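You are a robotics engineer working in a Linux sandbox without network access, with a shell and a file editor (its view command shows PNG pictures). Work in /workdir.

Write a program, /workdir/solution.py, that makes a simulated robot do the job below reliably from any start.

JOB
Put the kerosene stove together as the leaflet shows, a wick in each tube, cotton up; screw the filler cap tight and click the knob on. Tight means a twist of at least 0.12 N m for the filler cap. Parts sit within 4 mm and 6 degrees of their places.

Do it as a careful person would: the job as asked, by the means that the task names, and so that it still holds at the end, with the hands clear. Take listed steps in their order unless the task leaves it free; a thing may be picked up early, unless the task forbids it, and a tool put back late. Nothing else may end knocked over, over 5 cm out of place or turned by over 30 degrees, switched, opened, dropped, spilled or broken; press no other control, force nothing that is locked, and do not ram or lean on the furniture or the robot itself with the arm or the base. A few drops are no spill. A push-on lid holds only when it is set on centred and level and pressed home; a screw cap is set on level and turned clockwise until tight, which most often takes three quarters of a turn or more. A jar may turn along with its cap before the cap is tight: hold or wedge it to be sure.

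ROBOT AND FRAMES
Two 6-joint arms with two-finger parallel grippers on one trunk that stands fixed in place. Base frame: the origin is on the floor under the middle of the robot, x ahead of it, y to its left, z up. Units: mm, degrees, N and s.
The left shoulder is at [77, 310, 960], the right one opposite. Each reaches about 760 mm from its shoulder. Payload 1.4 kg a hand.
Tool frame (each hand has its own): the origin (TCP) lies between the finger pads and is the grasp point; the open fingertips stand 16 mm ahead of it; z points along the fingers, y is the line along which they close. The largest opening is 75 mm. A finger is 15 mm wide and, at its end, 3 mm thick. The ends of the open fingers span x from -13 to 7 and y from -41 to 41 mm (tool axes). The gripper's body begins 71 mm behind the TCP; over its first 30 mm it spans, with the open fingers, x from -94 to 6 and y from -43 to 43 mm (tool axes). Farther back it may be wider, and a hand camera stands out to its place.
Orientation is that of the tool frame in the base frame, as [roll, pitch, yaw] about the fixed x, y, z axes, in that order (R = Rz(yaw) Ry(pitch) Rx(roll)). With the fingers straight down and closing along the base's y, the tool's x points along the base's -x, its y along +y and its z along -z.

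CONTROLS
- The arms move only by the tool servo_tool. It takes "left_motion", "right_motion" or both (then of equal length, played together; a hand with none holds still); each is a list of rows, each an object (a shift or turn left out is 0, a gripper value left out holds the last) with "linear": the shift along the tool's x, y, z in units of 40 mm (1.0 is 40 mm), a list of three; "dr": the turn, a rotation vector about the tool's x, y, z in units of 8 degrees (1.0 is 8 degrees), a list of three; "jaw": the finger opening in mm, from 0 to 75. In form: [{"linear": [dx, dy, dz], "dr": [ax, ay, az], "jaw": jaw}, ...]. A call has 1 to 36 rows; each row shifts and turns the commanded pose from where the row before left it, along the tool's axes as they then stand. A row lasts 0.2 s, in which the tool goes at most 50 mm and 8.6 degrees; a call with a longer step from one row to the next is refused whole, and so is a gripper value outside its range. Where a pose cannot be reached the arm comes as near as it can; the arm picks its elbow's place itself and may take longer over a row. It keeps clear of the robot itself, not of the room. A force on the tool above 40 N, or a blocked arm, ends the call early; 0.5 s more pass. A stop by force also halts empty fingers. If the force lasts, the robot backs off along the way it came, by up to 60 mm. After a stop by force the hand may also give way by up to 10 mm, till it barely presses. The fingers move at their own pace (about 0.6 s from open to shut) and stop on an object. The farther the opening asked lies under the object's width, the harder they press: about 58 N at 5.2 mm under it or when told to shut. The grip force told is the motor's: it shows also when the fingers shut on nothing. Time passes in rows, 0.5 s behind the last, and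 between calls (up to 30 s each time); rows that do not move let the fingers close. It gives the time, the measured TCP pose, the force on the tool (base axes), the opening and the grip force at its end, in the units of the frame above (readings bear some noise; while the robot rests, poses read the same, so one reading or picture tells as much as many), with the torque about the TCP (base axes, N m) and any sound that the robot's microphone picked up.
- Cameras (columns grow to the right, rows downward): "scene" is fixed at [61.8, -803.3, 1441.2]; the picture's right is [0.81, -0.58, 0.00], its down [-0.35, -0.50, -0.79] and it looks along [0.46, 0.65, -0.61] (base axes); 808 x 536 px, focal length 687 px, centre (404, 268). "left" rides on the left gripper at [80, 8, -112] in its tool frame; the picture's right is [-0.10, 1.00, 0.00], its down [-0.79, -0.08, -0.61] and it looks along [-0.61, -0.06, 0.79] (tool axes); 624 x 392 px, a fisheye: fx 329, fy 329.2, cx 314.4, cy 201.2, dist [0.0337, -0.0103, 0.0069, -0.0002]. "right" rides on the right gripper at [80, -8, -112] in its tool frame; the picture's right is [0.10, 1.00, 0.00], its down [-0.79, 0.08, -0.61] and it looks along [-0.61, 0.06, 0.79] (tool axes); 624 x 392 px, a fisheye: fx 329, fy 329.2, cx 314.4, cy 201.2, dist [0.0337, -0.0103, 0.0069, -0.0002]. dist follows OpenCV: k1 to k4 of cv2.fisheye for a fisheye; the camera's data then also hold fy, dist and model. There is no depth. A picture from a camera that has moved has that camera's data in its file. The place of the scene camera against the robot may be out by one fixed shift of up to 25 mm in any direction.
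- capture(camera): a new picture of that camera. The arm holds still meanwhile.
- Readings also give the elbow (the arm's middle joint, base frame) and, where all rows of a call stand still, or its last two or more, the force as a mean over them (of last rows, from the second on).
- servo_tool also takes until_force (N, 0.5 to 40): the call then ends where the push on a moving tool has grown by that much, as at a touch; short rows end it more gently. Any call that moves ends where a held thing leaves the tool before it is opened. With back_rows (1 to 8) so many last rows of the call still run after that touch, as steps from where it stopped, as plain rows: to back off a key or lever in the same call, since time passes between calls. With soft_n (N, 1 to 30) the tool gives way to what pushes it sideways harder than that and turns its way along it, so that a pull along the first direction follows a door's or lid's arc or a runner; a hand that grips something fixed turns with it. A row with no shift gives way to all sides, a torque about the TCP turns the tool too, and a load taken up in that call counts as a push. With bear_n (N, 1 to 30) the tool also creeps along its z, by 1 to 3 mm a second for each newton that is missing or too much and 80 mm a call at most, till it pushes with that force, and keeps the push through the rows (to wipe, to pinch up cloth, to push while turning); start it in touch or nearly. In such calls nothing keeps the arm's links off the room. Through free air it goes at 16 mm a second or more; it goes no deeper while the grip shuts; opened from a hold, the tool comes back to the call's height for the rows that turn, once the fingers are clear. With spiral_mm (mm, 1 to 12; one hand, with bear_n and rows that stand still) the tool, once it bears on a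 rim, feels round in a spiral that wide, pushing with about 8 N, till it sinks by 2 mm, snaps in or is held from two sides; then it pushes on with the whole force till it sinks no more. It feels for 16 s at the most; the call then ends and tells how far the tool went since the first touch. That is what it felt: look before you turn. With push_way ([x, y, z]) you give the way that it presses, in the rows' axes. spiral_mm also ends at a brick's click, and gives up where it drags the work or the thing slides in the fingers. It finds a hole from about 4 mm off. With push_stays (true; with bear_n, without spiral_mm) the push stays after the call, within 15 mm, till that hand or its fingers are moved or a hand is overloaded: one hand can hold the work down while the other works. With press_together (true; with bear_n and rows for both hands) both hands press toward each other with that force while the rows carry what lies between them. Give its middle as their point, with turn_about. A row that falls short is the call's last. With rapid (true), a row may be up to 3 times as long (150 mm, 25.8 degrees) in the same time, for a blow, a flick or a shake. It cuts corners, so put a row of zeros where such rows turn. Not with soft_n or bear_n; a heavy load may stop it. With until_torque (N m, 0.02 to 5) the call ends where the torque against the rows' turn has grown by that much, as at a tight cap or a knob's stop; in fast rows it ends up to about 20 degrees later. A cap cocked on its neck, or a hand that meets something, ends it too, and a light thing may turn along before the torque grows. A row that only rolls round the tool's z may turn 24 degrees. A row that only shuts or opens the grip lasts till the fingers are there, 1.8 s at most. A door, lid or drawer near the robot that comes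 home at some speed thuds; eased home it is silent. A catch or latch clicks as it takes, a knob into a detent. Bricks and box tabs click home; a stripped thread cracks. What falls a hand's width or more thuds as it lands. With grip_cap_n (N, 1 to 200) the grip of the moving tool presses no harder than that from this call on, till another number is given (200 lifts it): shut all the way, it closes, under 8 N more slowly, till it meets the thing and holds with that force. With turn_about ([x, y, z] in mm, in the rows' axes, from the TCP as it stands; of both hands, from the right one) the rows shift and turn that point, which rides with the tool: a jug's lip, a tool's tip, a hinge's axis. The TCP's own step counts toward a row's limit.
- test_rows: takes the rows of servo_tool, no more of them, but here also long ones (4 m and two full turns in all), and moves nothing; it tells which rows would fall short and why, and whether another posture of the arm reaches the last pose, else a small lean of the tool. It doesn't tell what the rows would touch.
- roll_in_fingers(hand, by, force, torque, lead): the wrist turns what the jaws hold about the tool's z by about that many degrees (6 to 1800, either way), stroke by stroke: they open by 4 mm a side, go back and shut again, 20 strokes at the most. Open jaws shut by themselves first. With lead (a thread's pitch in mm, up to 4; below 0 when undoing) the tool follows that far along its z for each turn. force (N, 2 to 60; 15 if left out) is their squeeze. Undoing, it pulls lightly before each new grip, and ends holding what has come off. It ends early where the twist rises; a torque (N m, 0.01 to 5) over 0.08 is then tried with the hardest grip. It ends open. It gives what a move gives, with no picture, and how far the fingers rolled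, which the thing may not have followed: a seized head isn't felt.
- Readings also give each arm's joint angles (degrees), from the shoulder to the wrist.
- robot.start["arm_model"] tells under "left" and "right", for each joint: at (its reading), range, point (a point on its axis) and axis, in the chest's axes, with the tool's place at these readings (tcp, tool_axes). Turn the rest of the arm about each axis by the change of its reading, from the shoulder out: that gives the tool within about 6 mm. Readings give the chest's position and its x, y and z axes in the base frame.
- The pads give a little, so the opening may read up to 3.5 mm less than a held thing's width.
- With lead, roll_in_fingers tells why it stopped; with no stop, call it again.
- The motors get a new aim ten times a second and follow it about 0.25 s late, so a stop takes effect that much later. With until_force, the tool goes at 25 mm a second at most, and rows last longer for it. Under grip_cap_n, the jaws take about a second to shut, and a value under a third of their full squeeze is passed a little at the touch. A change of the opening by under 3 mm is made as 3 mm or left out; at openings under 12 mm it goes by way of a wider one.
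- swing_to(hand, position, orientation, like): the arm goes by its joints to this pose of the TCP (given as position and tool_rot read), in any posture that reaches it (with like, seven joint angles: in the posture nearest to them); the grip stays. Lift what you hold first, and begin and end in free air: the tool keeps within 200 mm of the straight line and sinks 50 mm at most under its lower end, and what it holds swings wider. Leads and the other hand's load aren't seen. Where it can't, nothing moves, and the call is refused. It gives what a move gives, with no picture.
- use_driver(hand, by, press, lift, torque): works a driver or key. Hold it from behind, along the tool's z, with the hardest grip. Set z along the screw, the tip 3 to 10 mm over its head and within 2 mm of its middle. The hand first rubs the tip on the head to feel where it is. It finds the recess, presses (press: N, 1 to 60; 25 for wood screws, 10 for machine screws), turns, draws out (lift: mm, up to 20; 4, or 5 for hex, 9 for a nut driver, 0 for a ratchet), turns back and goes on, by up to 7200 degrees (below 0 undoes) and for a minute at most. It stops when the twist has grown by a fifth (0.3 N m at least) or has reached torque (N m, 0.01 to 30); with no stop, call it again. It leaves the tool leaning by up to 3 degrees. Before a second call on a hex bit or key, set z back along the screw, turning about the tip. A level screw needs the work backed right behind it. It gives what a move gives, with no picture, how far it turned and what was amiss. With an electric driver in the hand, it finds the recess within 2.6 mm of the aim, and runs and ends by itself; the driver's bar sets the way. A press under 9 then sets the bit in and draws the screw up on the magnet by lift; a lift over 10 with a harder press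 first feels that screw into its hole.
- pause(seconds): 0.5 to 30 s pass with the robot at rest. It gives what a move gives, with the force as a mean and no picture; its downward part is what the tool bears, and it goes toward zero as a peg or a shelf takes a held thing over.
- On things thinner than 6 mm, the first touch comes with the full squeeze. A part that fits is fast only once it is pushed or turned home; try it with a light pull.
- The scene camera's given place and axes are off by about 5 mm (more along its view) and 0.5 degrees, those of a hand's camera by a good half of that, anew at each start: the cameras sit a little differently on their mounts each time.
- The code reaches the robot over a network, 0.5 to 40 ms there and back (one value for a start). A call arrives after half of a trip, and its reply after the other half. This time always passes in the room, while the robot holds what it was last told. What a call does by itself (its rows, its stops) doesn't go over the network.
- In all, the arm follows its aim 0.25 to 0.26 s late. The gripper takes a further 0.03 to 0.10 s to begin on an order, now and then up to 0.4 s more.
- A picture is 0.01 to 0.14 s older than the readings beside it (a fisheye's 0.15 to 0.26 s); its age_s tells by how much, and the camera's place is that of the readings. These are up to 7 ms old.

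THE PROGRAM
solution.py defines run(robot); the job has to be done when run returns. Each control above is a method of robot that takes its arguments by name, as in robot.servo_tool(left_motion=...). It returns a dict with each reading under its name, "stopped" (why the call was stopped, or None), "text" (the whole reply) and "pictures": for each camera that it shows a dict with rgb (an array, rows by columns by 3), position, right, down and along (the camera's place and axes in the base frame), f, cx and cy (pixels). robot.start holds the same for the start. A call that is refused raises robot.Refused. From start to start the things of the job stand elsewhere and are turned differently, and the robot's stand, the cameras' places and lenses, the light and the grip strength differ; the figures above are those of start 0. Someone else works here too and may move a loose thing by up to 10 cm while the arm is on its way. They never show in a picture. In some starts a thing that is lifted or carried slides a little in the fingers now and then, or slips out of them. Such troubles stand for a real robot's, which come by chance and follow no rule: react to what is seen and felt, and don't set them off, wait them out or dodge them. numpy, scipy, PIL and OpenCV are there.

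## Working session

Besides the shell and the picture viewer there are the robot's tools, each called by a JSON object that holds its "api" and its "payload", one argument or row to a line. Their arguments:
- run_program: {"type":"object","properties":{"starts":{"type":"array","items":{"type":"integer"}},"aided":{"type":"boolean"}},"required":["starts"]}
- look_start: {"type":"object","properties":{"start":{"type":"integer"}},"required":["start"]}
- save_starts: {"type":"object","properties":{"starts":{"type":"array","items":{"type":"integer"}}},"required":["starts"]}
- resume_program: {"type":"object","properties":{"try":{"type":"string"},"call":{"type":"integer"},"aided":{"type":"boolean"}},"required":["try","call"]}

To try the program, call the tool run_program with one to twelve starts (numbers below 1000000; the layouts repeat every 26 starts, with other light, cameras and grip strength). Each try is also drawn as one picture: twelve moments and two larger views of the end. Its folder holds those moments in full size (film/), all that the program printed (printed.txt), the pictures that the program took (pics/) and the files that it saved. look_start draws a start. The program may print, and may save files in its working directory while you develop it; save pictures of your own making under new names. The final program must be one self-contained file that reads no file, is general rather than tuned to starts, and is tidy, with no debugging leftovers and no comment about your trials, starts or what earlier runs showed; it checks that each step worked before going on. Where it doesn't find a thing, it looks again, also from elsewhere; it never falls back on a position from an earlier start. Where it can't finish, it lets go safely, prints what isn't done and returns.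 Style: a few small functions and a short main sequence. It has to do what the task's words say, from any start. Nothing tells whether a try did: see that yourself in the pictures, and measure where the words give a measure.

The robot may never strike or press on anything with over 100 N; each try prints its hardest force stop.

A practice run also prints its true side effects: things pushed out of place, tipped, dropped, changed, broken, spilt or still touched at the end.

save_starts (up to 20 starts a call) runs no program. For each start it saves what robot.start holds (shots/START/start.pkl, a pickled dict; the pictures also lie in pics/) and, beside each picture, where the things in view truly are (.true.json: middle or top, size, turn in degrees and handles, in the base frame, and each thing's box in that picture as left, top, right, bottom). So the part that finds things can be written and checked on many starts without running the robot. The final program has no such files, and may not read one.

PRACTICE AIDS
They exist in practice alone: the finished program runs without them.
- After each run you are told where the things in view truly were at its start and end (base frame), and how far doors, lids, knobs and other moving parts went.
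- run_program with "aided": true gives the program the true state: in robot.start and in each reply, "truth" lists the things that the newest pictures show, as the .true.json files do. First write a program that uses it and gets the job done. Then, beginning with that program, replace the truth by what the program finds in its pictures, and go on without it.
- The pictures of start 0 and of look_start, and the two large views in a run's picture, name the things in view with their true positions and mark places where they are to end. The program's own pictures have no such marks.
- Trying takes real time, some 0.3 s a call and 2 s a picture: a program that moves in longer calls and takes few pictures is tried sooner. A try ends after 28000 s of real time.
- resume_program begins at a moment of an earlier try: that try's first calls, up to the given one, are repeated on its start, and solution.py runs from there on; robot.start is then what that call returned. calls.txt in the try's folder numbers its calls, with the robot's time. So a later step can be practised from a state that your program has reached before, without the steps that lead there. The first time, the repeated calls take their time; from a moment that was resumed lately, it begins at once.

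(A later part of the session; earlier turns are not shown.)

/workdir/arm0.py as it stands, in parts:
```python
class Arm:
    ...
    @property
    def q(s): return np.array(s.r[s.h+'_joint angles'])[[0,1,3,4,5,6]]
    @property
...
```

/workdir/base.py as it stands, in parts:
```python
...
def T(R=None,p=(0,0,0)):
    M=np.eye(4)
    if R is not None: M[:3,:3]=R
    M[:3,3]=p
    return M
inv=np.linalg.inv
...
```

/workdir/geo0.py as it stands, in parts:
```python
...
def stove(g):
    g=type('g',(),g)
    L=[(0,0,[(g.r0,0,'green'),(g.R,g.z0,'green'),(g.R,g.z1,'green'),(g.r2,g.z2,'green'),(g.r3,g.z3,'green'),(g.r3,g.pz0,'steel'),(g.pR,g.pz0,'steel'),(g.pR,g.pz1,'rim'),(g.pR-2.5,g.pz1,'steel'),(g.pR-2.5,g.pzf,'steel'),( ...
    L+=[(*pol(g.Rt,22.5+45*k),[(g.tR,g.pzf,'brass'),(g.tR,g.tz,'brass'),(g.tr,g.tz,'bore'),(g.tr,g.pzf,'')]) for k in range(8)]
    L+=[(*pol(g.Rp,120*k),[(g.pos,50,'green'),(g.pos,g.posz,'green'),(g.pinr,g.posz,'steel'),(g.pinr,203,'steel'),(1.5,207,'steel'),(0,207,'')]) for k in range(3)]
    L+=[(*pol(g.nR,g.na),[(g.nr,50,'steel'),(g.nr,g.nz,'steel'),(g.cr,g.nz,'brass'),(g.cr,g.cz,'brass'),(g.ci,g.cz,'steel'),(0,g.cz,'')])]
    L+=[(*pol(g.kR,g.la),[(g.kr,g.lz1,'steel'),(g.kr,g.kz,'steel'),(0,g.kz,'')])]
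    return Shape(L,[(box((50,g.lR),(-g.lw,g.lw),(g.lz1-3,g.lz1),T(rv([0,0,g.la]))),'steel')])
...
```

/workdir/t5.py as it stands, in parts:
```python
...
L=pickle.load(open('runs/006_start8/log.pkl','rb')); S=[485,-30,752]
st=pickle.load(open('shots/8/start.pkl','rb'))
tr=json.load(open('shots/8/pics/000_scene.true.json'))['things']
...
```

View /workdir/v/a.png

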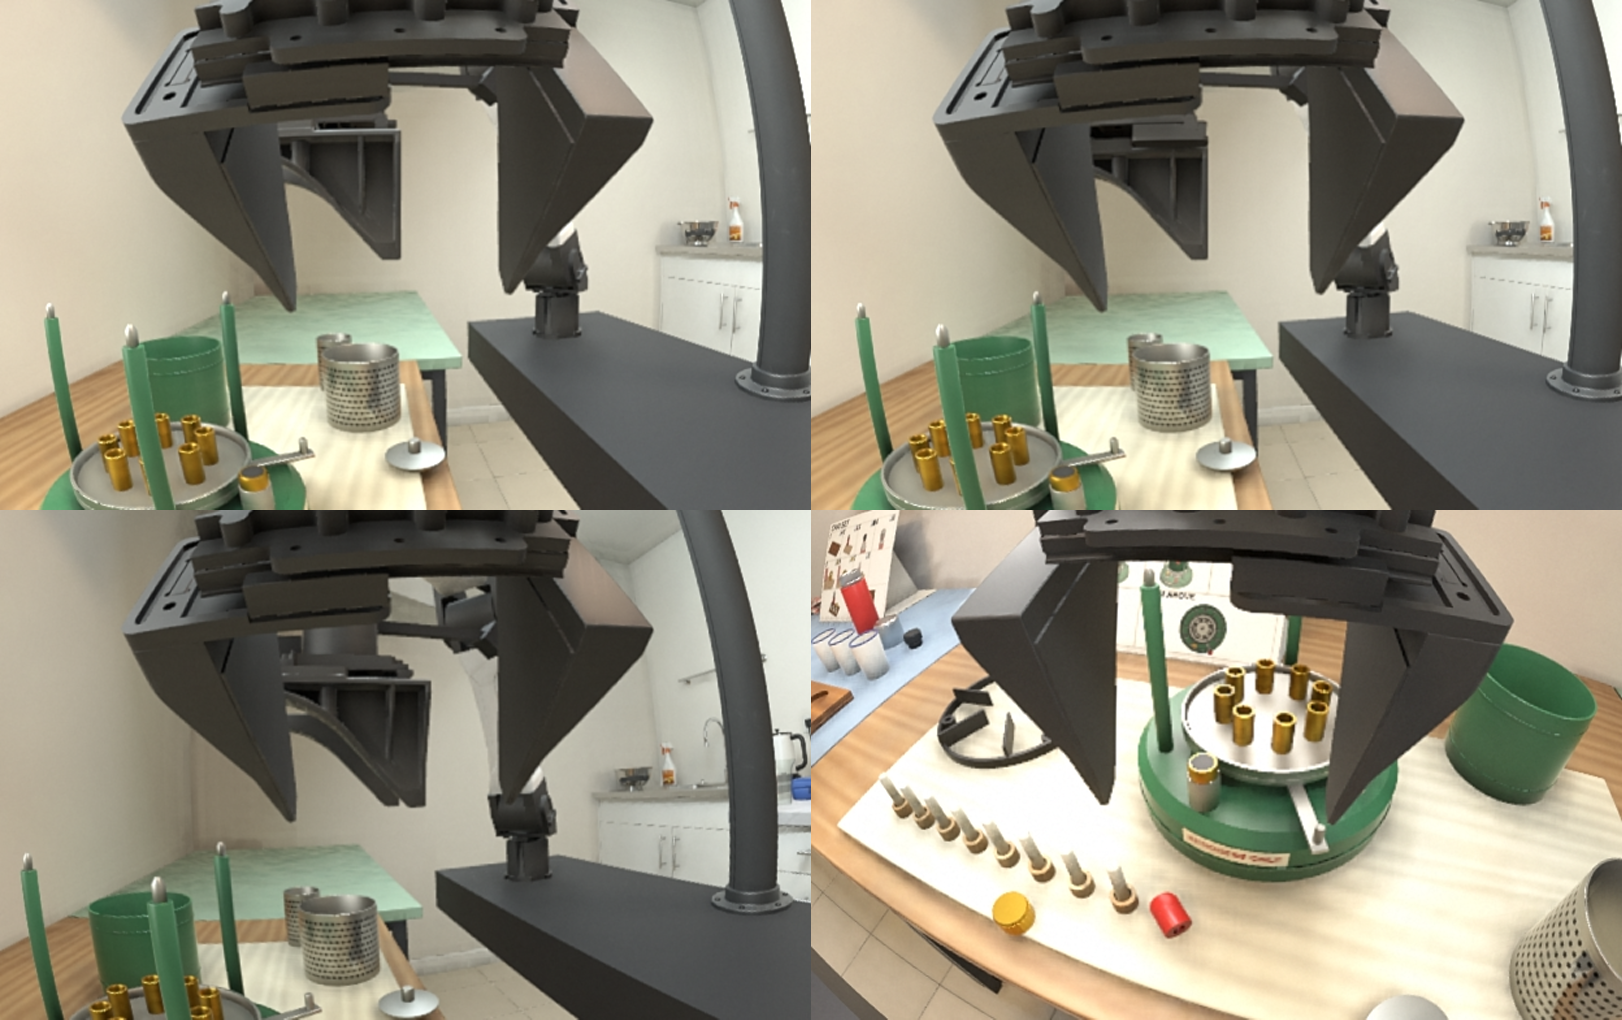

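```bash
mkdir -p /workdir/src && cd /workdir/src && cat > a_math.py <<'E'
"""Assembles the kerosene stove: knob, filler cap, wicks, sleeves, spreader, shield, pan support.

Lengths are in mm and angles in degrees. The world frame lies on the work board under the stove.
"""
import cv2
import numpy as np
from numpy.linalg import inv, norm
from scipy.sparse.csgraph import dijkstra
from scipy.spatial import ConvexHull
from scipy.spatial.transform import Rotation

X, Y, Z = np.eye(3)
RAD = np.pi / 180


class Trouble(Exception):
    """A step did not go as it should."""


# ---------------------------------------------------------------- geometry

def frame(shift=(0, 0, 0), turn=(0, 0, 0)):
    """Rigid transforms from shifts and rotation vectors, which broadcast."""
    shift, turn = np.broadcast_arrays(np.asarray(shift, float), np.asarray(turn, float))
    m = np.tile(np.eye(4), shift.shape[:-1] + (1, 1))
    m[..., :3, :3] = Rotation.from_rotvec(turn.reshape(-1, 3) * RAD).as_matrix().reshape(m[..., :3, :3].shape)
    m[..., :3, 3] = shift
    return m


def spin(axis, angle):
    return frame(turn=np.multiply.outer(angle, axis))


def twist(v):
    return frame(v[..., :3], v[..., 3:])


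def untwist(m):
    return np.r_[m[:3, 3], Rotation.from_matrix(m[:3, :3]).as_rotvec(degrees=True)]


def adjoint(m):
    """Carries a twist from frame m to the frame that m is given in."""
    r = m[:3, :3]
    return np.block([[r, np.cross(m[:3, 3], r.T).T * RAD], [0 * r, r]])


def apply(m, points):
    return points @ np.swapaxes(m[..., :3, :3], -1, -2) + m[..., None, :3, 3]


def unit(v):
    return v / (norm(v, axis=-1, keepdims=True) + 1e-12)


def polar(radius, angle):
    return radius * np.cos(angle * RAD), radius * np.sin(angle * RAD)


def grid(*axes):
    return np.stack(np.meshgrid(*axes, indexing='ij'), -1).reshape(-1, len(axes)).astype(float)


def pointing(place, yaw, pitch):
    """Tool pose: fingers down, leant away from the camera's side by pitch, then turned by yaw."""
    return frame(place) @ spin(Z, yaw) @ spin(Y, 180 - np.asarray(pitch, float))


def tilt_of(pose):
    return np.arccos(np.clip(pose[2, 2], -1, 1)) / RAD


E
cat > b_shapes.py <<'E'
# ---------------------------------------------------------------- shapes

# Mean and spread of (green - red, yellow - blue, brightness), in log units.
PAINTS = {
    'air': ((-.1, .25, 4.8), (.2, .25, .7)),
    'green': ((.65, .35, 4.1), (.15, .15, .5)),
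    'brass': ((-.35, 1.35, 4.3), (.1, .3, .5)),
    'bore': ((-.4, 1.2, 3.5), (.1, .3, .5)),
    'red': ((-1.2, .6, 4.3), (.25, .2, .4)),
    'hole': ((-1.2, .6, 3.4), (.25, .2, .4)),
    'black': ((-.08, .15, 4.0), (.07, .1, .35)),
    'steel': ((-.1, .22, 4.8), (.07, .1, .35)),
    'inside': ((-.1, .22, 4.4), (.07, .1, .45)),
    'rim': ((-.07, .2, 5.1), (.07, .1, .35)),
    'board': ((-.04, .2, 5.45), (.05, .1, .15)),
    'side': ((-.12, .33, 5.0), (.07, .1, .25)),
    'wood': ((-.35, .55, 4.9), (.07, .1, .25)),
    'cup': ((-.3, .55, 4.8), (.08, .12, .4)),
    'cotton': ((-.06, .22, 5.15), (.05, .1, .25)),
    'hand': ((-.08, .12, 4.0), (.07, .1, .4)),
}
PAINT = {name: k for k, name in enumerate(PAINTS)}
HUE, HUE_SPREAD = np.array(list(PAINTS.values())).transpose(1, 0, 2)


def beads(lengths, gap):
    """Evenly spaced fractions along pieces of these lengths, and the piece that each lies on."""
    n = np.round(lengths / gap).astype(int)
    piece = np.repeat(np.arange(len(n)), n)
    return piece, (np.arange(n.sum()) - (np.cumsum(n) - n)[piece] + .5) / n[piece]


class Shape:
    """A body of lathes (x, y, [(radius, z, paint), ...]) and convex blocks (corners, paint)."""

    def __init__(self, lathes=(), blocks=()):
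        self.bands = np.reshape([(x, y, a[0], a[1], b[0], b[1] + 1e-3 * (a[1] == b[1]), PAINT[a[2]])
                                 for x, y, line in lathes for a, b in zip(line, line[1:])], (-1, 7))
        self.rings = np.reshape([(x, y, *v[:2]) for x, y, line in lathes for v in line], (-1, 4))
        self.tubes = [(x, y, *np.sort([v[:2] for v in line], 0)[[0, -1]].T) for x, y, line in lathes]
        self.blocks, edges = [], []
        for corners, paint in blocks:
            hull = ConvexHull(corners)
            faces = hull.equations
            self.blocks.append((np.unique(faces.round(5), axis=0), PAINT[paint]))
            edges += [hull.points[np.delete(hull.simplices[i], k)] for (i, k), j in np.ndenumerate(hull.neighbors)
                      if j > i and faces[i, :3] @ faces[j, :3] < .99]
        self.edges = np.reshape(edges, (-1, 2, 3))
        points = self.outline(1e4 * X, 4)[0]
        self.middle = (points.min(0) + points.max(0)) / 2
        self.radius = norm(points - self.middle, axis=1).max() + 2

    def outline(self, eye, gap):
        """Points and tangents on the edges, and on the silhouettes as seen from the eye."""
        x, y, r0, z0, r1, z1, _ = self.bands.T
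        cos = (r0 + (eye[2] - z0) * (r1 - r0) / (z1 - z0)) / np.hypot(eye[0] - x, eye[1] - y)
        lines = [self.edges]
        for side in (1, -1):
            a = np.arctan2(eye[1] - y, eye[0] - x) + side * np.arccos(np.clip(cos, -1, 1))
            ends = [np.c_[x + r * np.cos(a), y + r * np.sin(a), z] for r, z in ((r0, z0), (r1, z1))]
            lines.append(np.stack(ends, 1)[abs(cos) < 1])
        lines = np.concatenate(lines)
        span = lines[:, 1] - lines[:, 0]
        i, t = beads(norm(span, axis=1), gap)
        j, a = beads(2 * np.pi * self.rings[:, 2], gap)
        (x, y, r, z), (c, s) = self.rings[j].T, polar(1, 360 * a)
        return (np.r_[lines[i, 0] + t[:, None] * span[i], np.c_[x + r * c, y + r * s, z]],
                np.r_[unit(span[i]), np.c_[-s, c, 0 * a]])

    def cast(self, eye, rays):
        """Distance along each ray from the eye to the body, and the paint that it meets."""
        x, y, r0, z0, r1, z1, paints = self.bands.T[..., None]
        dx, dy, dz = rays.T
        slope = (r1 - r0) / (z1 - z0)
        x, y, r = eye[0] - x, eye[1] - y, r0 + slope * (eye[2] - z0)
        a, b = dx * dx + dy * dy - (slope * dz) ** 2, x * dx + y * dy - r * slope * dz
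        disc = b * b - a * (x * x + y * y - r * r)
        hits, paints = [], [*paints[:, 0]] * 2
        for side in (1, -1):
            t = (side * np.sqrt(abs(disc)) - b) / a
            z = eye[2] + t * dz
            hits += [*np.where((disc > 0) & (t > 0) & ((z - z0) * (z - z1) <= 0), t, np.inf)]
        for faces, paint in self.blocks:
            along = faces[:, :3] @ rays.T + 1e-12
            t = -(faces[:, :3] @ eye + faces[:, 3])[:, None] / along
            enter, leave = np.where(along < 0, t, -np.inf).max(0), np.where(along > 0, t, np.inf).min(0)
            hits.append(np.where((enter < leave) & (enter > 0), enter, np.inf))
            paints.append(paint)
        return np.min(hits, 0), np.array(paints, int)[np.argmin(hits, 0)]

    def distance(self, points):
        """How far points lie outside the body, on the safe side."""
        gaps = [(faces[:, :3] @ points.T + faces[:, 3:]).max(0) for faces, _ in self.blocks]
        for x, y, (r0, r1), (z0, z1) in self.tubes:
            r, z = np.hypot(points[:, 0] - x, points[:, 1] - y), points[:, 2]
            dr, dz = np.maximum(r - r1, r0 - r if r0 else -r1), np.maximum(z0 - z, z - z1)
            gaps.append(np.where((dr > 0) & (dz > 0), np.hypot(dr, dz), np.maximum(dr, dz)))
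        return np.min(gaps, 0)

    def skin(self, gap):
        """Points all over the surface."""
        eyes = 1e4 * np.c_[(*polar(1, np.arange(0, 180, 15)), np.zeros(12))]
        points = [self.outline(eye, gap)[0] for eye in eyes]
        for faces, _ in self.blocks:
            own = points[0][(points[0] @ faces[:, :3].T + faces[:, 3]).max(1) < .1]
            cloud = grid(*[np.arange(a, b + 1, gap) for a, b in zip(own.min(0), own.max(0))])
            points.append(cloud[abs((cloud @ faces[:, :3].T + faces[:, 3]).max(1) + gap / 2) <= gap / 2 + .1])
        points = np.concatenate(points)
        return points[np.unique((points / gap * 1.5).round(), axis=0, return_index=True)[1]]


def pipe(x, y, outer, inner, z0, z1, paint, lip=None, bore=None):
    return x, y, [(outer, z0, paint), (outer, z1, lip or paint), (inner, z1, bore or paint),
                  (inner, z0, lip or paint), (outer, z0, paint)]


def finger(side):
    cuts = [grid((back, 6.4), (side * inner, side * outer), (z,)) for z, back, inner, outer in
            ((15.9, -6, 0, 2.8), (-10.6, -27.7, .5, 7.5), (-49.6, -65, 3.8, 23.7), (-66, -90, 3.8, 23.7))]
    return Shape(blocks=[(np.r_[a, b], 'hand') for a, b in zip(cuts, cuts[1:])])


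TABLE_TOP, PAN_FLOOR, TUBE_TOP, POST_SHOULDER = -12, 75.5, 103.2, 195.2
TUBES = [polar(40, 22.5 + 45 * k) for k in range(8)]
POSTS = [polar(90, 120 * k) for k in range(3)]
CUPS = [(-160, 69 + 38 * k) for k in range(8)]
NECK, PIN = polar(94.1, 162), polar(122.3, 207)

STOVE = Shape(
    [(0, 0, [(110, 0, 'green'), (115, 5, 'green'), (115, 45.7, 'green'), (105.8, 56.4, 'green'), (0, 62, '')]),
     (0, 0, [(0, 69.6, 'steel'), (74.8, 69.6, 'steel'), (74.8, PAN_FLOOR, 'steel'), (0, PAN_FLOOR, '')]),
     pipe(0, 0, 74.8, 72.3, PAN_FLOOR, 83, 'steel', 'rim'),
     (*NECK, [(11.5, 56, 'steel'), (11.5, 84.2, 'steel'), (9.85, 84.2, 'brass'), (9.85, 94.4, 'brass'),
              (7.6, 94.4, 'inside'), (0, 94.4, '')]),
     (*PIN, [(3.3, 66, 'steel'), (3.3, 79, 'steel'), (0, 79, '')])]
    + [pipe(*at, 7.9, 5.85, PAN_FLOOR, TUBE_TOP, 'brass', bore='bore') for at in TUBES]
    + [(*at, [(6.1, 56, 'green'), (6.1, POST_SHOULDER, 'green'), (3.5, POST_SHOULDER, 'steel'),
              (3.5, 203, 'steel'), (1.5, 207, 'steel'), (0, 207, '')]) for at in POSTS],
    [(apply(spin(Z, 207), grid((50, 130.6), (-5, 5), (63, 66))), 'steel')])
BOARD = Shape([pipe(*at, 9.7, 6.5, 0, 14, 'cup') for at in CUPS],
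              [(grid((-215, 125), (-420, 420), (-.02, 0)), 'board'),
               (grid((-215, 125), (-420, 420), (TABLE_TOP, -.02)), 'side')])
TABLE = Shape(blocks=[(grid((-245, 400), (-900, 900), (-60, TABLE_TOP)), 'wood')])
LEAFLET = Shape(blocks=[(grid((160, 400), (-100, 520), (TABLE_TOP, 260)), 'air')])
STAND = Shape(blocks=[(grid((-95, 162), (-425, 425), (700, 856)), 'hand')])
FINGERS = {side: finger(side) for side in (1, -1)}
PALM = Shape([(-44, 0, [(0, -205, 'hand'), (32, -205, 'hand'), (32, -100, '')])],
             [(grid((-94, 10), (-46, 46), (-102, -65)), 'hand')])
CAMERA = Shape(blocks=[(grid((66, 102), (-24, 24), (-136, -100)), 'hand'),
                       (grid((-15, 70), (-14, 14), (-130, -108)), 'hand')])

WICK = Shape([(0, 0, [(0, 0, 'steel'), (5, 0, 'steel'), (5, 26, 'cotton'), (5, 52, 'cotton'), (0, 52, '')])])
KNOB = Shape([(0, 0, [(0, 14, 'hole'), (4.5, 14, 'hole'), (4.5, 0, 'red'), (11.5, 0, 'red'), (11.5, 26, 'red'),
                      (9, 29, 'red'), (0, 29, '')])])
CAP = Shape([(0, 0, [(0, 14, 'bore'), (11, 14, 'bore'), (11, 0, 'brass'), (15, 0, 'brass'), (15, 18, 'brass'),
                     (0, 18, '')])])
INNER = Shape([pipe(0, 0, 30, 28, 0, 88, 'steel', 'rim', 'inside')])
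OUTER = Shape([pipe(0, 0, 52.5, 50.5, 0, 96, 'steel', 'rim', 'inside')])
SHIELD = Shape([pipe(0, 0, 69.5, 67.5, 0, 112, 'green')])
SPREADER = Shape([(0, 0, [(0, 0, 'steel'), (26, 0, 'steel'), (26, 8, 'steel'), (33, 8, 'steel'), (33, 10, 'steel'),
                          (6, 14, '')]),
                  (0, 0, [(6, 14, 'inside'), (6, 28, 'steel'), (0, 28, '')])])
SUPPORT = Shape([pipe(0, 0, 101, 97, 0, 12, 'black')] + [pipe(*at, 7.5, 4.3, 0, 12, 'black') for at in POSTS],
                [(apply(spin(Z, a), grid((40, 103), (-1.5, 1.5), (8, 26))), 'black') for a in range(30, 360, 60)])


E
cat > c_see.py <<'E'
# ---------------------------------------------------------------- pictures

class Picture:
    """A fisheye picture with the arm's state when it was taken."""

    def __init__(self, data, arm):
        self.arm, self.joints, self.jaw = arm, arm.joints, arm.width
        self.rgb = data['rgb'].astype(np.float32)
        red, green, blue = np.log(self.rgb + 8).transpose(2, 0, 1)
        self.hue = np.dstack([green - red, (red + green) / 2 - blue, (red + green + blue) / 3])
        self.focal, self.centre = np.array([data['f'], data['fy']]), np.array([data['cx'], data['cy']])
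        self.lens = np.r_[data['dist'][::-1], 1]

    def project(self, points):
        r = norm(points[..., :2], axis=-1, keepdims=True) + 1e-9
        angle = np.arctan2(r, points[..., 2:])
        return self.centre + self.focal * points[..., :2] / r * angle * np.polyval(self.lens, angle ** 2)

    def rays(self, pixels):
        xy = (pixels - self.centre) / self.focal
        angle = bent = norm(xy, axis=-1, keepdims=True) + 1e-9
        for _ in range(5):
            angle = bent / np.polyval(self.lens, angle ** 2)
        return np.concatenate([xy / bent * np.sin(angle), np.cos(angle)], -1)

    def holds(self, pixels):
        half = np.array(self.rgb.shape[1::-1]) / 2
        return (abs(pixels - half) < half - 4).all(-1)


def sample(image, pixels):
    flat = np.float32(pixels).reshape(-1, 2)
    rows = np.resize(flat, (len(flat) // 1024 + 1, 1024, 2))
    values = cv2.remap(image, rows, None, cv2.INTER_LINEAR, borderMode=cv2.BORDER_REPLICATE)
    return values.reshape(-1, image.shape[2])[:len(flat)].reshape(*pixels.shape[:-1], image.shape[2])


def cast(view, rays):
    """Depth and paint along rays, for a view {thing: its pose in the camera's frame}."""
    depth, paint = np.full(len(rays), np.inf), np.zeros(len(rays), int)
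    for thing, pose in view.items():
        middle = apply(pose, thing.shape.middle)[0]
        k = np.flatnonzero(middle @ middle - np.maximum(rays @ middle, 0) ** 2 < thing.shape.radius ** 2)
        if len(k):
            d, p = thing.shape.cast(inv(pose)[:3, 3], rays[k] @ pose[:3, :3])
            paint[k], depth[k] = np.where(d < depth[k], p, paint[k]), np.minimum(d, depth[k])
    return depth, paint


class Contour:
    """The visible paint borders of some things, and how they shift when these things move."""

    def __init__(self, picture, view, things, spacing):
        pieces = []
        for k, thing in enumerate(things):
            pose, eye = view[thing], inv(view[thing])[:3, 3]
            own, tangent = thing.shape.outline(eye, spacing * max(norm(eye), 120) / picture.focal[0])
            moves = np.concatenate([np.broadcast_to(np.eye(3), (len(own), 3, 3)),
                                    np.cross(np.eye(3), own[:, None]) * RAD], 1)
            pieces.append((np.full(len(own), k), apply(pose, own), tangent @ pose[:3, :3].T, moves @ pose[:3, :3].T))
        owner, points, tangent, moves = map(np.concatenate, zip(*pieces))
        pixels, depth = picture.project(points), norm(points, axis=1)
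        along = picture.project(points + .1 * tangent) - pixels
        normal = unit(along)[:, ::-1] * (1, -1)
        k = np.flatnonzero((points[:, 2] > 10) & picture.holds(pixels)
                           & (norm(along, axis=1) * depth > .03 * picture.focal[0]))
        k = k[cast(view, unit(points[k]))[0] > depth[k] - 1]
        beside = np.concatenate([pixels[k] + step * normal[k] for step in (.4, 1.8, -.4, -1.8)])
        a, far_a, b, far_b = cast(view, picture.rays(beside))[1].reshape(4, -1)
        border = (a != b) & (a == far_a) & (b == far_b)
        k, a, b = k[border], a[border], b[border]
        self.picture, self.owner, self.pixels, self.normal = picture, owner[k], pixels[k], normal[k]
        self.paints = a, b
        self.shift = (picture.project(points[k, None] + .01 * moves[k]) - pixels[k, None]) / .01
        weight = (HUE[a] - HUE[b]) / (HUE_SPREAD[a] ** 2 + HUE_SPREAD[b] ** 2)
        contrast = (weight * (HUE[a] - HUE[b])).sum(1)
        self.weight, self.clear = weight / contrast[:, None], contrast > 1.5

    def search(self, shift, x, rng):
        """Cross-entropy search for the unknowns x, of unit prior, that lay the contour on the picture."""
        k = rng.permutation(np.flatnonzero(self.clear))[:400]
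        if len(k) < 8:
            return x
        gain, ways = np.linalg.svd(shift[k].transpose(0, 2, 1).reshape(-1, len(x)), full_matrices=False)[1:]
        ways = ways[:max(1, min(6, (gain > np.sqrt(len(k))).sum()))]
        shift, mean, cov = ways @ shift[k], np.zeros(len(ways)), 1.5 * np.eye(len(ways))
        for blur in (3, 2.6, 2.2, 1.8, 1.4):
            hue = cv2.GaussianBlur(self.picture.hue, (0, 0), blur)
            tries = np.r_[[mean], rng.multivariate_normal(mean, cov, 400)]
            pixels, step = self.pixels[k] + np.einsum('nj,kji->nki', tries, shift), 1.3 * blur * self.normal[k]
            match = ((sample(hue, pixels + step) - sample(hue, pixels - step)) * self.weight[k]).sum(2)
            best = tries[np.argsort(.002 * (tries ** 2).sum(1) - np.clip(match, -.3, .7).mean(1))[:25]]
            mean, cov = best[:8].mean(0), np.cov(best.T) + .15 * cov
        return x + mean @ ways

    def edges(self, reach):
        """Offsets along each normal, and how much an edge at each looks like the expected one."""
        steps = np.arange(-reach - 3, reach + 3.1, .5)
        pixels = self.pixels[:, None] + steps[:, None] * self.normal[:, None]
        along = self.normal[:, None, ::-1] * (1, -1)
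        rgb, hue = (sum(sample(image, pixels + k * along) for k in (-1, 0, 1)) / 3
                    for image in (self.picture.rgb, self.picture.hue))
        slope = norm(rgb[:, 8:-2] + rgb[:, 7:-3] + rgb[:, 6:-4] - rgb[:, 4:-6] - rgb[:, 3:-7] - rgb[:, 2:-8], axis=2)
        low, mid, high = slope[:, :-2], slope[:, 1:-1], slope[:, 2:]
        match = ((hue[:, 11:-1] - hue[:, 1:-11]) * self.weight[:, None]).sum(2)
        match = np.where(self.clear[:, None], np.clip(2 * match - .2, 0, 1), .3)
        offsets = steps[6:-6] + np.clip(.25 * (high - low) / np.maximum(2 * mid - low - high, 1e-6), -1, 1)
        return offsets, ((mid >= low) & (mid > high)) * match * mid ** 2 / (mid ** 2 + 45 ** 2)

    def refine(self, shift, x, reach):
        """Draws the contour onto nearby edges; gives the unknowns x and their covariance."""
        offsets, likeness = self.edges(reach)
        gain, step = (shift * self.normal[:, None]).sum(2), 0 * x
        for width in np.linspace(reach / 2, reach / 6 + .35, 5):
            pull = likeness * np.exp(-.5 * ((offsets - (gain @ step)[:, None]) / width) ** 2)
            self.aim, self.found = (pull * offsets).sum(1) / (pull.sum(1) + 1e-9), pull.sum(1) / (pull.sum(1) + .15)
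            weight = self.found / (2.25 + width ** 2)
            cov = inv(gain.T @ (gain * weight[:, None]) + np.eye(len(x)))
            step = cov @ (gain.T @ (weight * self.aim) - x)
        return x + step, cov


E
cat > d_world.py <<'E'
# ---------------------------------------------------------------- what is known of the room

class Thing:
    """A rigid body. Its pose is given in the world, or in the tool's frame while an arm holds it."""

    def __init__(self, name, shape, slot):
        self.name, self.shape, self.slot = name, shape, slot
        self.pose = self.arm = None


class World:
    """A Kalman filter over the poses of all things, the robot's stand and the errors of its arms."""

    def __init__(self):
        self.state, self.cov = np.zeros(0), np.zeros((0, 0))
        self.things, self.rng = [], np.random.default_rng(0)
        self.stand = self.add('stand', STAND)
        self.board, self.table, self.leaflet = (self.add(*what, frame()) for what in
                                                (('board', BOARD), ('table', TABLE), ('leaflet', LEAFLET)))

    def reserve(self, spreads):
        n, k = len(self.state), len(spreads)
        self.state, self.cov = np.pad(self.state, (0, k)), np.pad(self.cov, (0, k))
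        self.cov[n:, n:] = np.diag(np.square(spreads))
        return slice(n, n + k)

    def add(self, name, shape, pose=None):
        thing = Thing(name, shape, self.reserve(np.zeros(6)))
        thing.pose = pose
        self.things.append(thing)
        return thing

    def put(self, thing, pose, spreads, arm=None):
        """Forgets what was known of the thing and sets it down anew."""
        thing.pose, thing.arm = pose, arm
        self.cov[thing.slot], self.cov[:, thing.slot] = 0, 0
        self.loosen(thing, spreads)

    def loosen(self, thing, spreads):
        """Allows for a move along and about the world's axes, or those of the tool that holds it."""
        pivot = frame() if thing.arm else frame(apply(thing.pose, thing.shape.middle)[0])
        root = adjoint(inv(thing.pose) @ pivot) * spreads
        self.cov[thing.slot, thing.slot] += root @ root.T

    def where(self, thing):
        return thing.arm.pose @ thing.pose if thing.arm else thing.pose

    def view(self, picture, change):
        """Poses in the camera's frame, were the state changed so."""
        def moved(thing):
            return thing.pose @ twist(change[thing.slot])
        arm = picture.arm
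        to_camera = inv(moved(arm.camera))
        tool = moved(self.stand) @ arm.chain(picture.joints + arm.error(picture.joints, self.state + change))[-1]
        view = {thing: to_camera @ (moved(thing) if thing.arm else inv(tool) @ moved(thing)) for thing in self.things
                if thing.pose is not None and thing.arm in (None, arm) and thing not in (self.stand, self.leaflet)}
        view.update({arm.fingers[side]: to_camera @ frame(side * picture.jaw / 2 * Y) for side in (1, -1)})
        view[arm.palm] = to_camera
        return view

    def sensitivity(self, picture, thing, pose):
        """How the thing moves against the camera, in its own frame, as the state changes."""
        arm, rows = picture.arm, np.zeros((6, len(self.state)))
        rows[:, thing.slot] = np.eye(6)
        rows[:, arm.camera.slot] = -adjoint(inv(pose))
        if not thing.arm:
            rows[:, self.stand.slot] = -adjoint(inv(thing.pose) @ self.stand.pose)
            rows[:, arm.slot] = -adjoint(inv(arm.camera.pose @ pose)) @ arm.error_gain(picture.joints)
        return rows

    def match(self, picture, things, search=True):
        """Fits the things' outlines to the picture. Gives the fitted contour; nothing is learnt yet."""
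        view = self.view(picture, 0 * self.state)
        rows = np.concatenate([self.sensitivity(picture, thing, view[thing]) for thing in things])
        sizes, ways = np.linalg.eigh(rows @ self.cov @ rows.T)
        gain = self.cov @ rows.T @ (ways[:, sizes > 1e-6] / np.sqrt(sizes[sizes > 1e-6]))
        moves, x = (rows @ gain).reshape(len(things), 6, -1), np.zeros(gain.shape[1])
        for reach in (None, 7, 4, 2)[not search:]:
            contour = Contour(picture, self.view(picture, gain @ x), things, 3 if reach else 4)
            shift = moves[contour.owner].transpose(0, 2, 1) @ contour.shift
            if reach:
                x, cov = contour.refine(shift, x, reach)
            else:
                x = contour.search(shift, x, self.rng)
        contour.change, contour.learnt = gain @ x, gain @ (np.eye(len(x)) - cov) @ gain.T
        contour.quality = contour.found[contour.clear].sum() / (contour.clear.sum() + 3)
        contour.surprise = norm(x)
        return contour

    def learn(self, contour):
        self.state, self.cov = self.state + contour.change, self.cov - contour.learnt
        for thing in self.things + [contour.picture.arm.camera]:
            if thing.pose is not None:
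                thing.pose = thing.pose @ twist(self.state[thing.slot])
                self.state[thing.slot] = 0

    def see(self, picture, things, search=True, least=.5):
        """Learns from the picture if the things show in it about where they should."""
        contour = self.match(picture, things, search)
        if contour.quality > least:
            self.learn(contour)
        return contour.quality > least

    def clearance(self, points, radii, skip=()):
        """The least gap between any loose or fixed thing and each set of balls, up to 30 mm."""
        gaps = np.full(points.shape[:2], 30.)
        for thing in self.things:
            if thing.pose is not None and not thing.arm and thing not in skip:
                reach = thing.shape.radius + 30 + radii
                near = ((points - apply(thing.pose, thing.shape.middle)) ** 2).sum(2) < reach ** 2
                gap = thing.shape.distance(apply(inv(thing.pose), points[near])) - (radii * near)[near]
                gaps[near] = np.minimum(gaps[near], gap)
        return gaps.min(1)


E
cat > e_arm.py <<'E'
# ---------------------------------------------------------------- arms

LINKS = ((0, 0, 0), (20, 0, 0), (0, 0, 264), (245, 0, 60), (74, 0, 0), (0, 0, 0))
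AXES = np.array([Z, Y, Y, Y, Z, X])
FLANGE = frame((166.4, 0, -44), 90 * Y)
LIMITS = np.array([(-140, -88, -66, -88, -88, -118), (140, 118, 85, 88, 88, 118)])
LEVERS = np.array([7, 7, 6, 4, 3, 2])  # mm that the hand moves for a degree of each joint
WAVES = 30
HAND_SKIN = np.r_[PALM.skin(12), CAMERA.skin(12)]
FINGER_SKIN = np.unique(np.r_[FINGERS[1].skin(9), [p for p in FINGERS[1].skin(4) if p[2] > -8]], axis=0)


class Arm:
    """One arm with its gripper and camera. Its joints' errors are learnt from its pictures."""

    def __init__(self, robot, world, side):
        self.robot, self.world, self.side, self.reply = robot, world, side, robot.start
        model = robot.start['arm_model'][side]['point']
        self.root = frame(np.add(robot.start['chest position'], (*model[0][:2], model[1][2])))
        self.waves, self.phases = world.rng.normal(0, 1 / 55, (6, WAVES)), world.rng.uniform(0, 7, WAVES)
        self.slot = world.reserve(np.tile(np.r_[.15, 1.3, np.full(WAVES, .7 * np.sqrt(2 / WAVES))], 6))
        self.order, self.jaw, self.load = self.reading, self.width, None
        data = robot.start['pictures'][side]
        mount = frame(data['position'])
        mount[:3, :3] = np.c_[data['right'], data['down'], data['along']]
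        self.camera = Thing('camera', CAMERA, world.reserve((1.5, 1.5, 3, .2, .2, .2)))
        self.camera.pose = twist(untwist(inv(self.reading) @ mount))
        rigid = world.reserve(np.zeros(6))
        self.fingers = {k: Thing('finger', FINGERS[k], rigid) for k in (1, -1)}
        self.palm = Thing('palm', PALM, rigid)
        for finger_ in self.fingers.values():
            finger_.arm = self

    @property
    def reading(self):
        turn = Rotation.from_euler('xyz', self.reply[self.side + '_tool_rot'], degrees=True)
        return frame(self.reply[self.side + '_position'], turn.as_rotvec(degrees=True))

    @property
    def width(self):
        return self.reply[self.side + '_gripper_width']

    @property
    def joints(self):
        return self.solve(self.reading)

    @property
    def pose(self):
        """Where the tool truly is in the world."""
        return self.world.stand.pose @ self.chain(self.joints + self.error(self.joints))[-1]

    def chain(self, joints):
        """Frames of the six joints and of the tool, in the robot's frame."""
        frames = [self.root]
        for link, axis, angle in zip(LINKS, AXES, np.moveaxis(joints, -1, 0)):
            frames.append(frames[-1] @ frame(link, np.multiply.outer(angle, axis)))
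        return np.array(frames[1:] + [frames[-1] @ FLANGE])

    def solve(self, pose):
        """Joint angles for poses in the robot's frame; out of reach, the elbow comes out straight."""
        wrist = inv(self.root) @ pose @ inv(FLANGE)
        x, y, z = np.moveaxis(wrist[..., :3, 3], -1, 0)
        swing = np.arctan2(y, x) / RAD
        m = spin(Z, -swing) @ wrist
        dip = np.arctan2(-m[..., 2, 0], m[..., 0, 0])
        out, up = np.hypot(x, y) - 74 * np.cos(dip) - 20, z + 74 * np.sin(dip)
        upper, fore = 264, np.hypot(245, 60)
        bend = np.arccos(np.clip((out ** 2 + up ** 2 - upper ** 2 - fore ** 2) / (2 * upper * fore), -1, 1))
        lift = np.arctan2(out, up) - np.arctan2(fore * np.sin(bend), upper + fore * np.cos(bend))
        elbow = bend - np.arctan2(245, 60)
        return np.stack([swing * RAD, lift, elbow, dip - lift - elbow, np.arcsin(np.clip(m[..., 1, 0], -1, 1)),
                         np.arctan2(-m[..., 1, 2], m[..., 1, 1])], -1) / RAD

    def error_terms(self, joints):
        """Each joint's error is a passing part, a fixed one and smooth waves over the posture."""
        waves = np.cos(joints @ self.waves + self.phases)
        return np.concatenate([np.ones(waves.shape[:-1] + (2,)), waves], -1)

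    def error(self, joints, state=None):
        weights = (self.world.state if state is None else state)[self.slot]
        return self.error_terms(joints) @ weights.reshape(6, -1).T

    def error_gain(self, joints):
        frames = self.chain(joints + self.error(joints))
        moves = np.array([adjoint(inv(frames[-1]) @ f)[:, 3:] @ axis for f, axis in zip(frames, AXES)])
        return np.kron(moves.T, self.error_terms(joints))

    def joints_for(self, pose):
        """The joint readings at which the tool truly has these poses in the world."""
        true = self.solve(inv(self.world.stand.pose) @ pose)
        return true - self.error(true - self.error(true))

    def slack(self, joints):
        return np.minimum(joints - LIMITS[0], LIMITS[1] - joints).min(-1)

    def clearance(self, joints, jaw, load=None, skip=()):
        """The least gap around the arm, its hand and the points of a load, at each posture."""
        frames = self.world.stand.pose @ self.chain(joints + self.error(joints))
        finger_ = FINGER_SKIN + jaw / 2 * Y
        hand = np.concatenate([HAND_SKIN, finger_, finger_ * (1, -1, 1)] + ([] if load is None else [load]))
        links = [frames[k, :, :3, 3] * (1 - t) + frames[k + 1, :, :3, 3] * t
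                 for k, steps in ((2, 8), (3, 2)) for t in np.linspace(0, 1, steps + 1)]
        points = np.concatenate([apply(frames[-1], hand), np.stack(links, 1)], 1)
        return self.world.clearance(points, np.r_[np.zeros(len(hand)), np.full(len(links), 42)], skip)

    def send(self, poses, rest=2, **options):
        """Commands poses in the robot's frame, one a row. Gives whether the arm ran through them."""
        steps = [untwist(inv(a) @ b) for a, b in zip([self.order, *poses], poses)] + [np.zeros(6)] * rest
        rows = [{'linear': (s[:3] / 40).tolist(), 'dr': (s[3:] / 8).tolist(), 'jaw': float(self.jaw)} for s in steps]
        for k in range(0, len(rows), 36):
            before = self.joints
            self.reply = self.robot.servo_tool(**{self.side + '_motion': rows[k:k + 36]}, **options)
            self.drift(abs(self.joints - before))
            if self.reply['stopped'] or 'short by' in self.reply['text']:
                self.order = self.reading
                return False
        self.order = poses[-1] if len(poses) else self.order
        return True

    def drift(self, travel):
        """Lets the passing part of each joint's error fade and be renewed as the joints move."""
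        world, k = self.world, np.arange(self.slot.start, self.slot.stop, WAVES + 2)
        keep = np.exp(-.03 - travel / 3 - travel.sum() / 100)
        world.state[k] *= keep
        world.cov[k] *= keep[:, None]
        world.cov[:, k] *= keep
        world.cov[k, k] += .15 ** 2 * (1 - keep ** 2)

    def follow(self, corners, speed=30, **options):
        """Runs through postures, straight in joint space and easing at each corner."""
        poses = []
        for a, b in zip(corners, corners[1:]):
            ends = self.chain(np.linspace(a, b, 9))[-1]
            steps = np.abs([untwist(inv(p) @ q) for p, q in zip(ends, ends[1:])])
            n = int(12 * max(norm(steps[:, :3], axis=1).max() / speed, norm(steps[:, 3:], axis=1).max() / 7)) + 1
            t = np.arange(1, n + 1)[:, None] / n
            poses += [*self.chain(a + (b - a) * t * t * (3 - 2 * t))[-1]]
        return self.send(poses, **options)

    def route(self, goal, margin=16):
        """A chain of postures to the goal that keeps clear of everything, by a lazy road map."""
        ends, rng = np.array([self.joints, goal]), self.world.rng
        load = self.load and apply(self.load.pose, self.load.shape.skin(8))
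        room = self.clearance(ends, self.jaw, load) - 1.5

        def free(joints):
            away = norm((joints[:, None] - ends) * LEVERS, axis=2)
            return self.clearance(joints, self.jaw, load) >= np.minimum(margin, (room + .15 * away).min(1))
        nodes, checked = ends, {}
        for spread in (0, 40, 80, 140, 200):
            if spread:
                poses = self.chain(ends[0] + (ends[1] - ends[0]) * np.clip(rng.uniform(-.3, 1.3, (60, 1)), 0, 1))[-1]
                new = self.solve(frame(rng.normal((-.4, 0, 1), .5, (60, 3)) * spread) @ poses
                                 @ frame(turn=rng.normal(0, spread / 10, (60, 3))))
                nodes = np.r_[nodes, new[(self.slack(new) > 2) & free(new)]]
            cost = norm((nodes[:, None] - nodes) * LEVERS, axis=2) + 60
            for _ in range(40):
                for (i, j), passable in checked.items():
                    cost[i, j] = cost[j, i] = cost[i, j] * passable
                before, path = dijkstra(cost, indices=1, return_predecessors=True)[1], [0]
                while path[-1] > 1 or path[-1] == 0:
                    path.append(before[path[-1]])
                if path[-1] < 0:
                    break
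                for i, j in zip(path, path[1:]):
                    if (i, j) not in checked:
                        checked[i, j] = free(np.linspace(nodes[i], nodes[j], int(cost[i, j] / 12))[1:-1]).all()
                if all(checked[leg] for leg in zip(path, path[1:])):
                    return nodes[path]
        raise Trouble(f'no clear way for the {self.side} arm')

    def travel(self, pose):
        """Goes to a pose round everything that is known."""
        corners = self.route(self.joints_for(pose))
        corners[0] = self.solve(self.order)
        if not self.follow(corners, 20 if self.load else 35):
            raise Trouble(f'the {self.side} arm was stopped: {self.reply["stopped"]}')

    def slide(self, pose, speed=10, **options):
        """Goes straight to a nearby pose, keeping the lead that the command has over the arm."""
        goal = self.chain(self.solve(self.order) + self.joints_for(pose) - self.joints)[-1]
        step = untwist(inv(self.order) @ goal)
        n = int(max(norm(step[:3]) / speed, norm(step[3:]) / 5)) + 1
        return self.send(self.order @ twist(np.arange(1, n + 1)[:, None] / n * step), **options)

    def settle(self, pose, within=.5):
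        """Works off what friction and sag leave between the tool and a pose."""
        for _ in range(5):
            miss = untwist(inv(self.pose) @ pose)
            if norm(miss[:3]) < within and norm(miss[3:]) < within:
                break
            self.slide(pose)

    def grip(self, jaw, force=200):
        self.jaw = jaw
        self.send([], rest=6, grip_cap_n=force)

    def look(self):
        return Picture(self.robot.capture(camera=self.side)['pictures'][self.side], self)


E
cd .. && cat src/a_math.py src/b_shapes.py src/c_see.py src/d_world.py src/e_arm.py > core.py && cat > t10.py <<'E'
import time,pickle
t=time.time()
from core import *
print(time.time()-t,len(HAND_SKIN),len(FINGER_SKIN))
np.set_printoptions(precision=2,suppress=True,linewidth=150)
class R: pass
r=R(); r.start=pickle.load(open('shots/8/start.pkl','rb'))
w=World(); w.put(w.stand,frame((-485,30,-752)),(10,10,5,.2,.2,1))
for h in ('left','right'):
    a=Arm(r,w,h); print(a.joints,r.start[h+'_joint angles'],untwist(inv(a.chain(a.joints)[-1])@a.reading),a.pose[:3,3],untwist(a.camera.pose))
    t=time.time(); print(a.clearance(np.tile(a.joints,(100,1)),75)[0],time.time()-t)
E
python3 t10.py
```

```text
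0.526254415512085 729 241
[-12.57   8.28   1.81  79.85  -0.29 -12.47] [12.5, 8.3, 0.0, 91.8, 79.8, 89.7, 12.4] [ 0.  0.  0.  0. -0. -0.] [-166.5  261.8  245.1] [  80.02    9.28 -111.35  -28.5   -31.34   91.78]
30.0 0.06734514236450195
[ 45.3   19.83 -12.78  82.81   0.28  45.1 ] [45.3, 19.8, 0.0, 77.3, 82.8, 89.7, 45.1] [-0.  0.  0. -0. -0.  0.] [-215.8  -13.2  245.6] [  79.82   -7.44 -111.9   -30.62  -27.72   81.08]
30.0 0.06595945358276367
```

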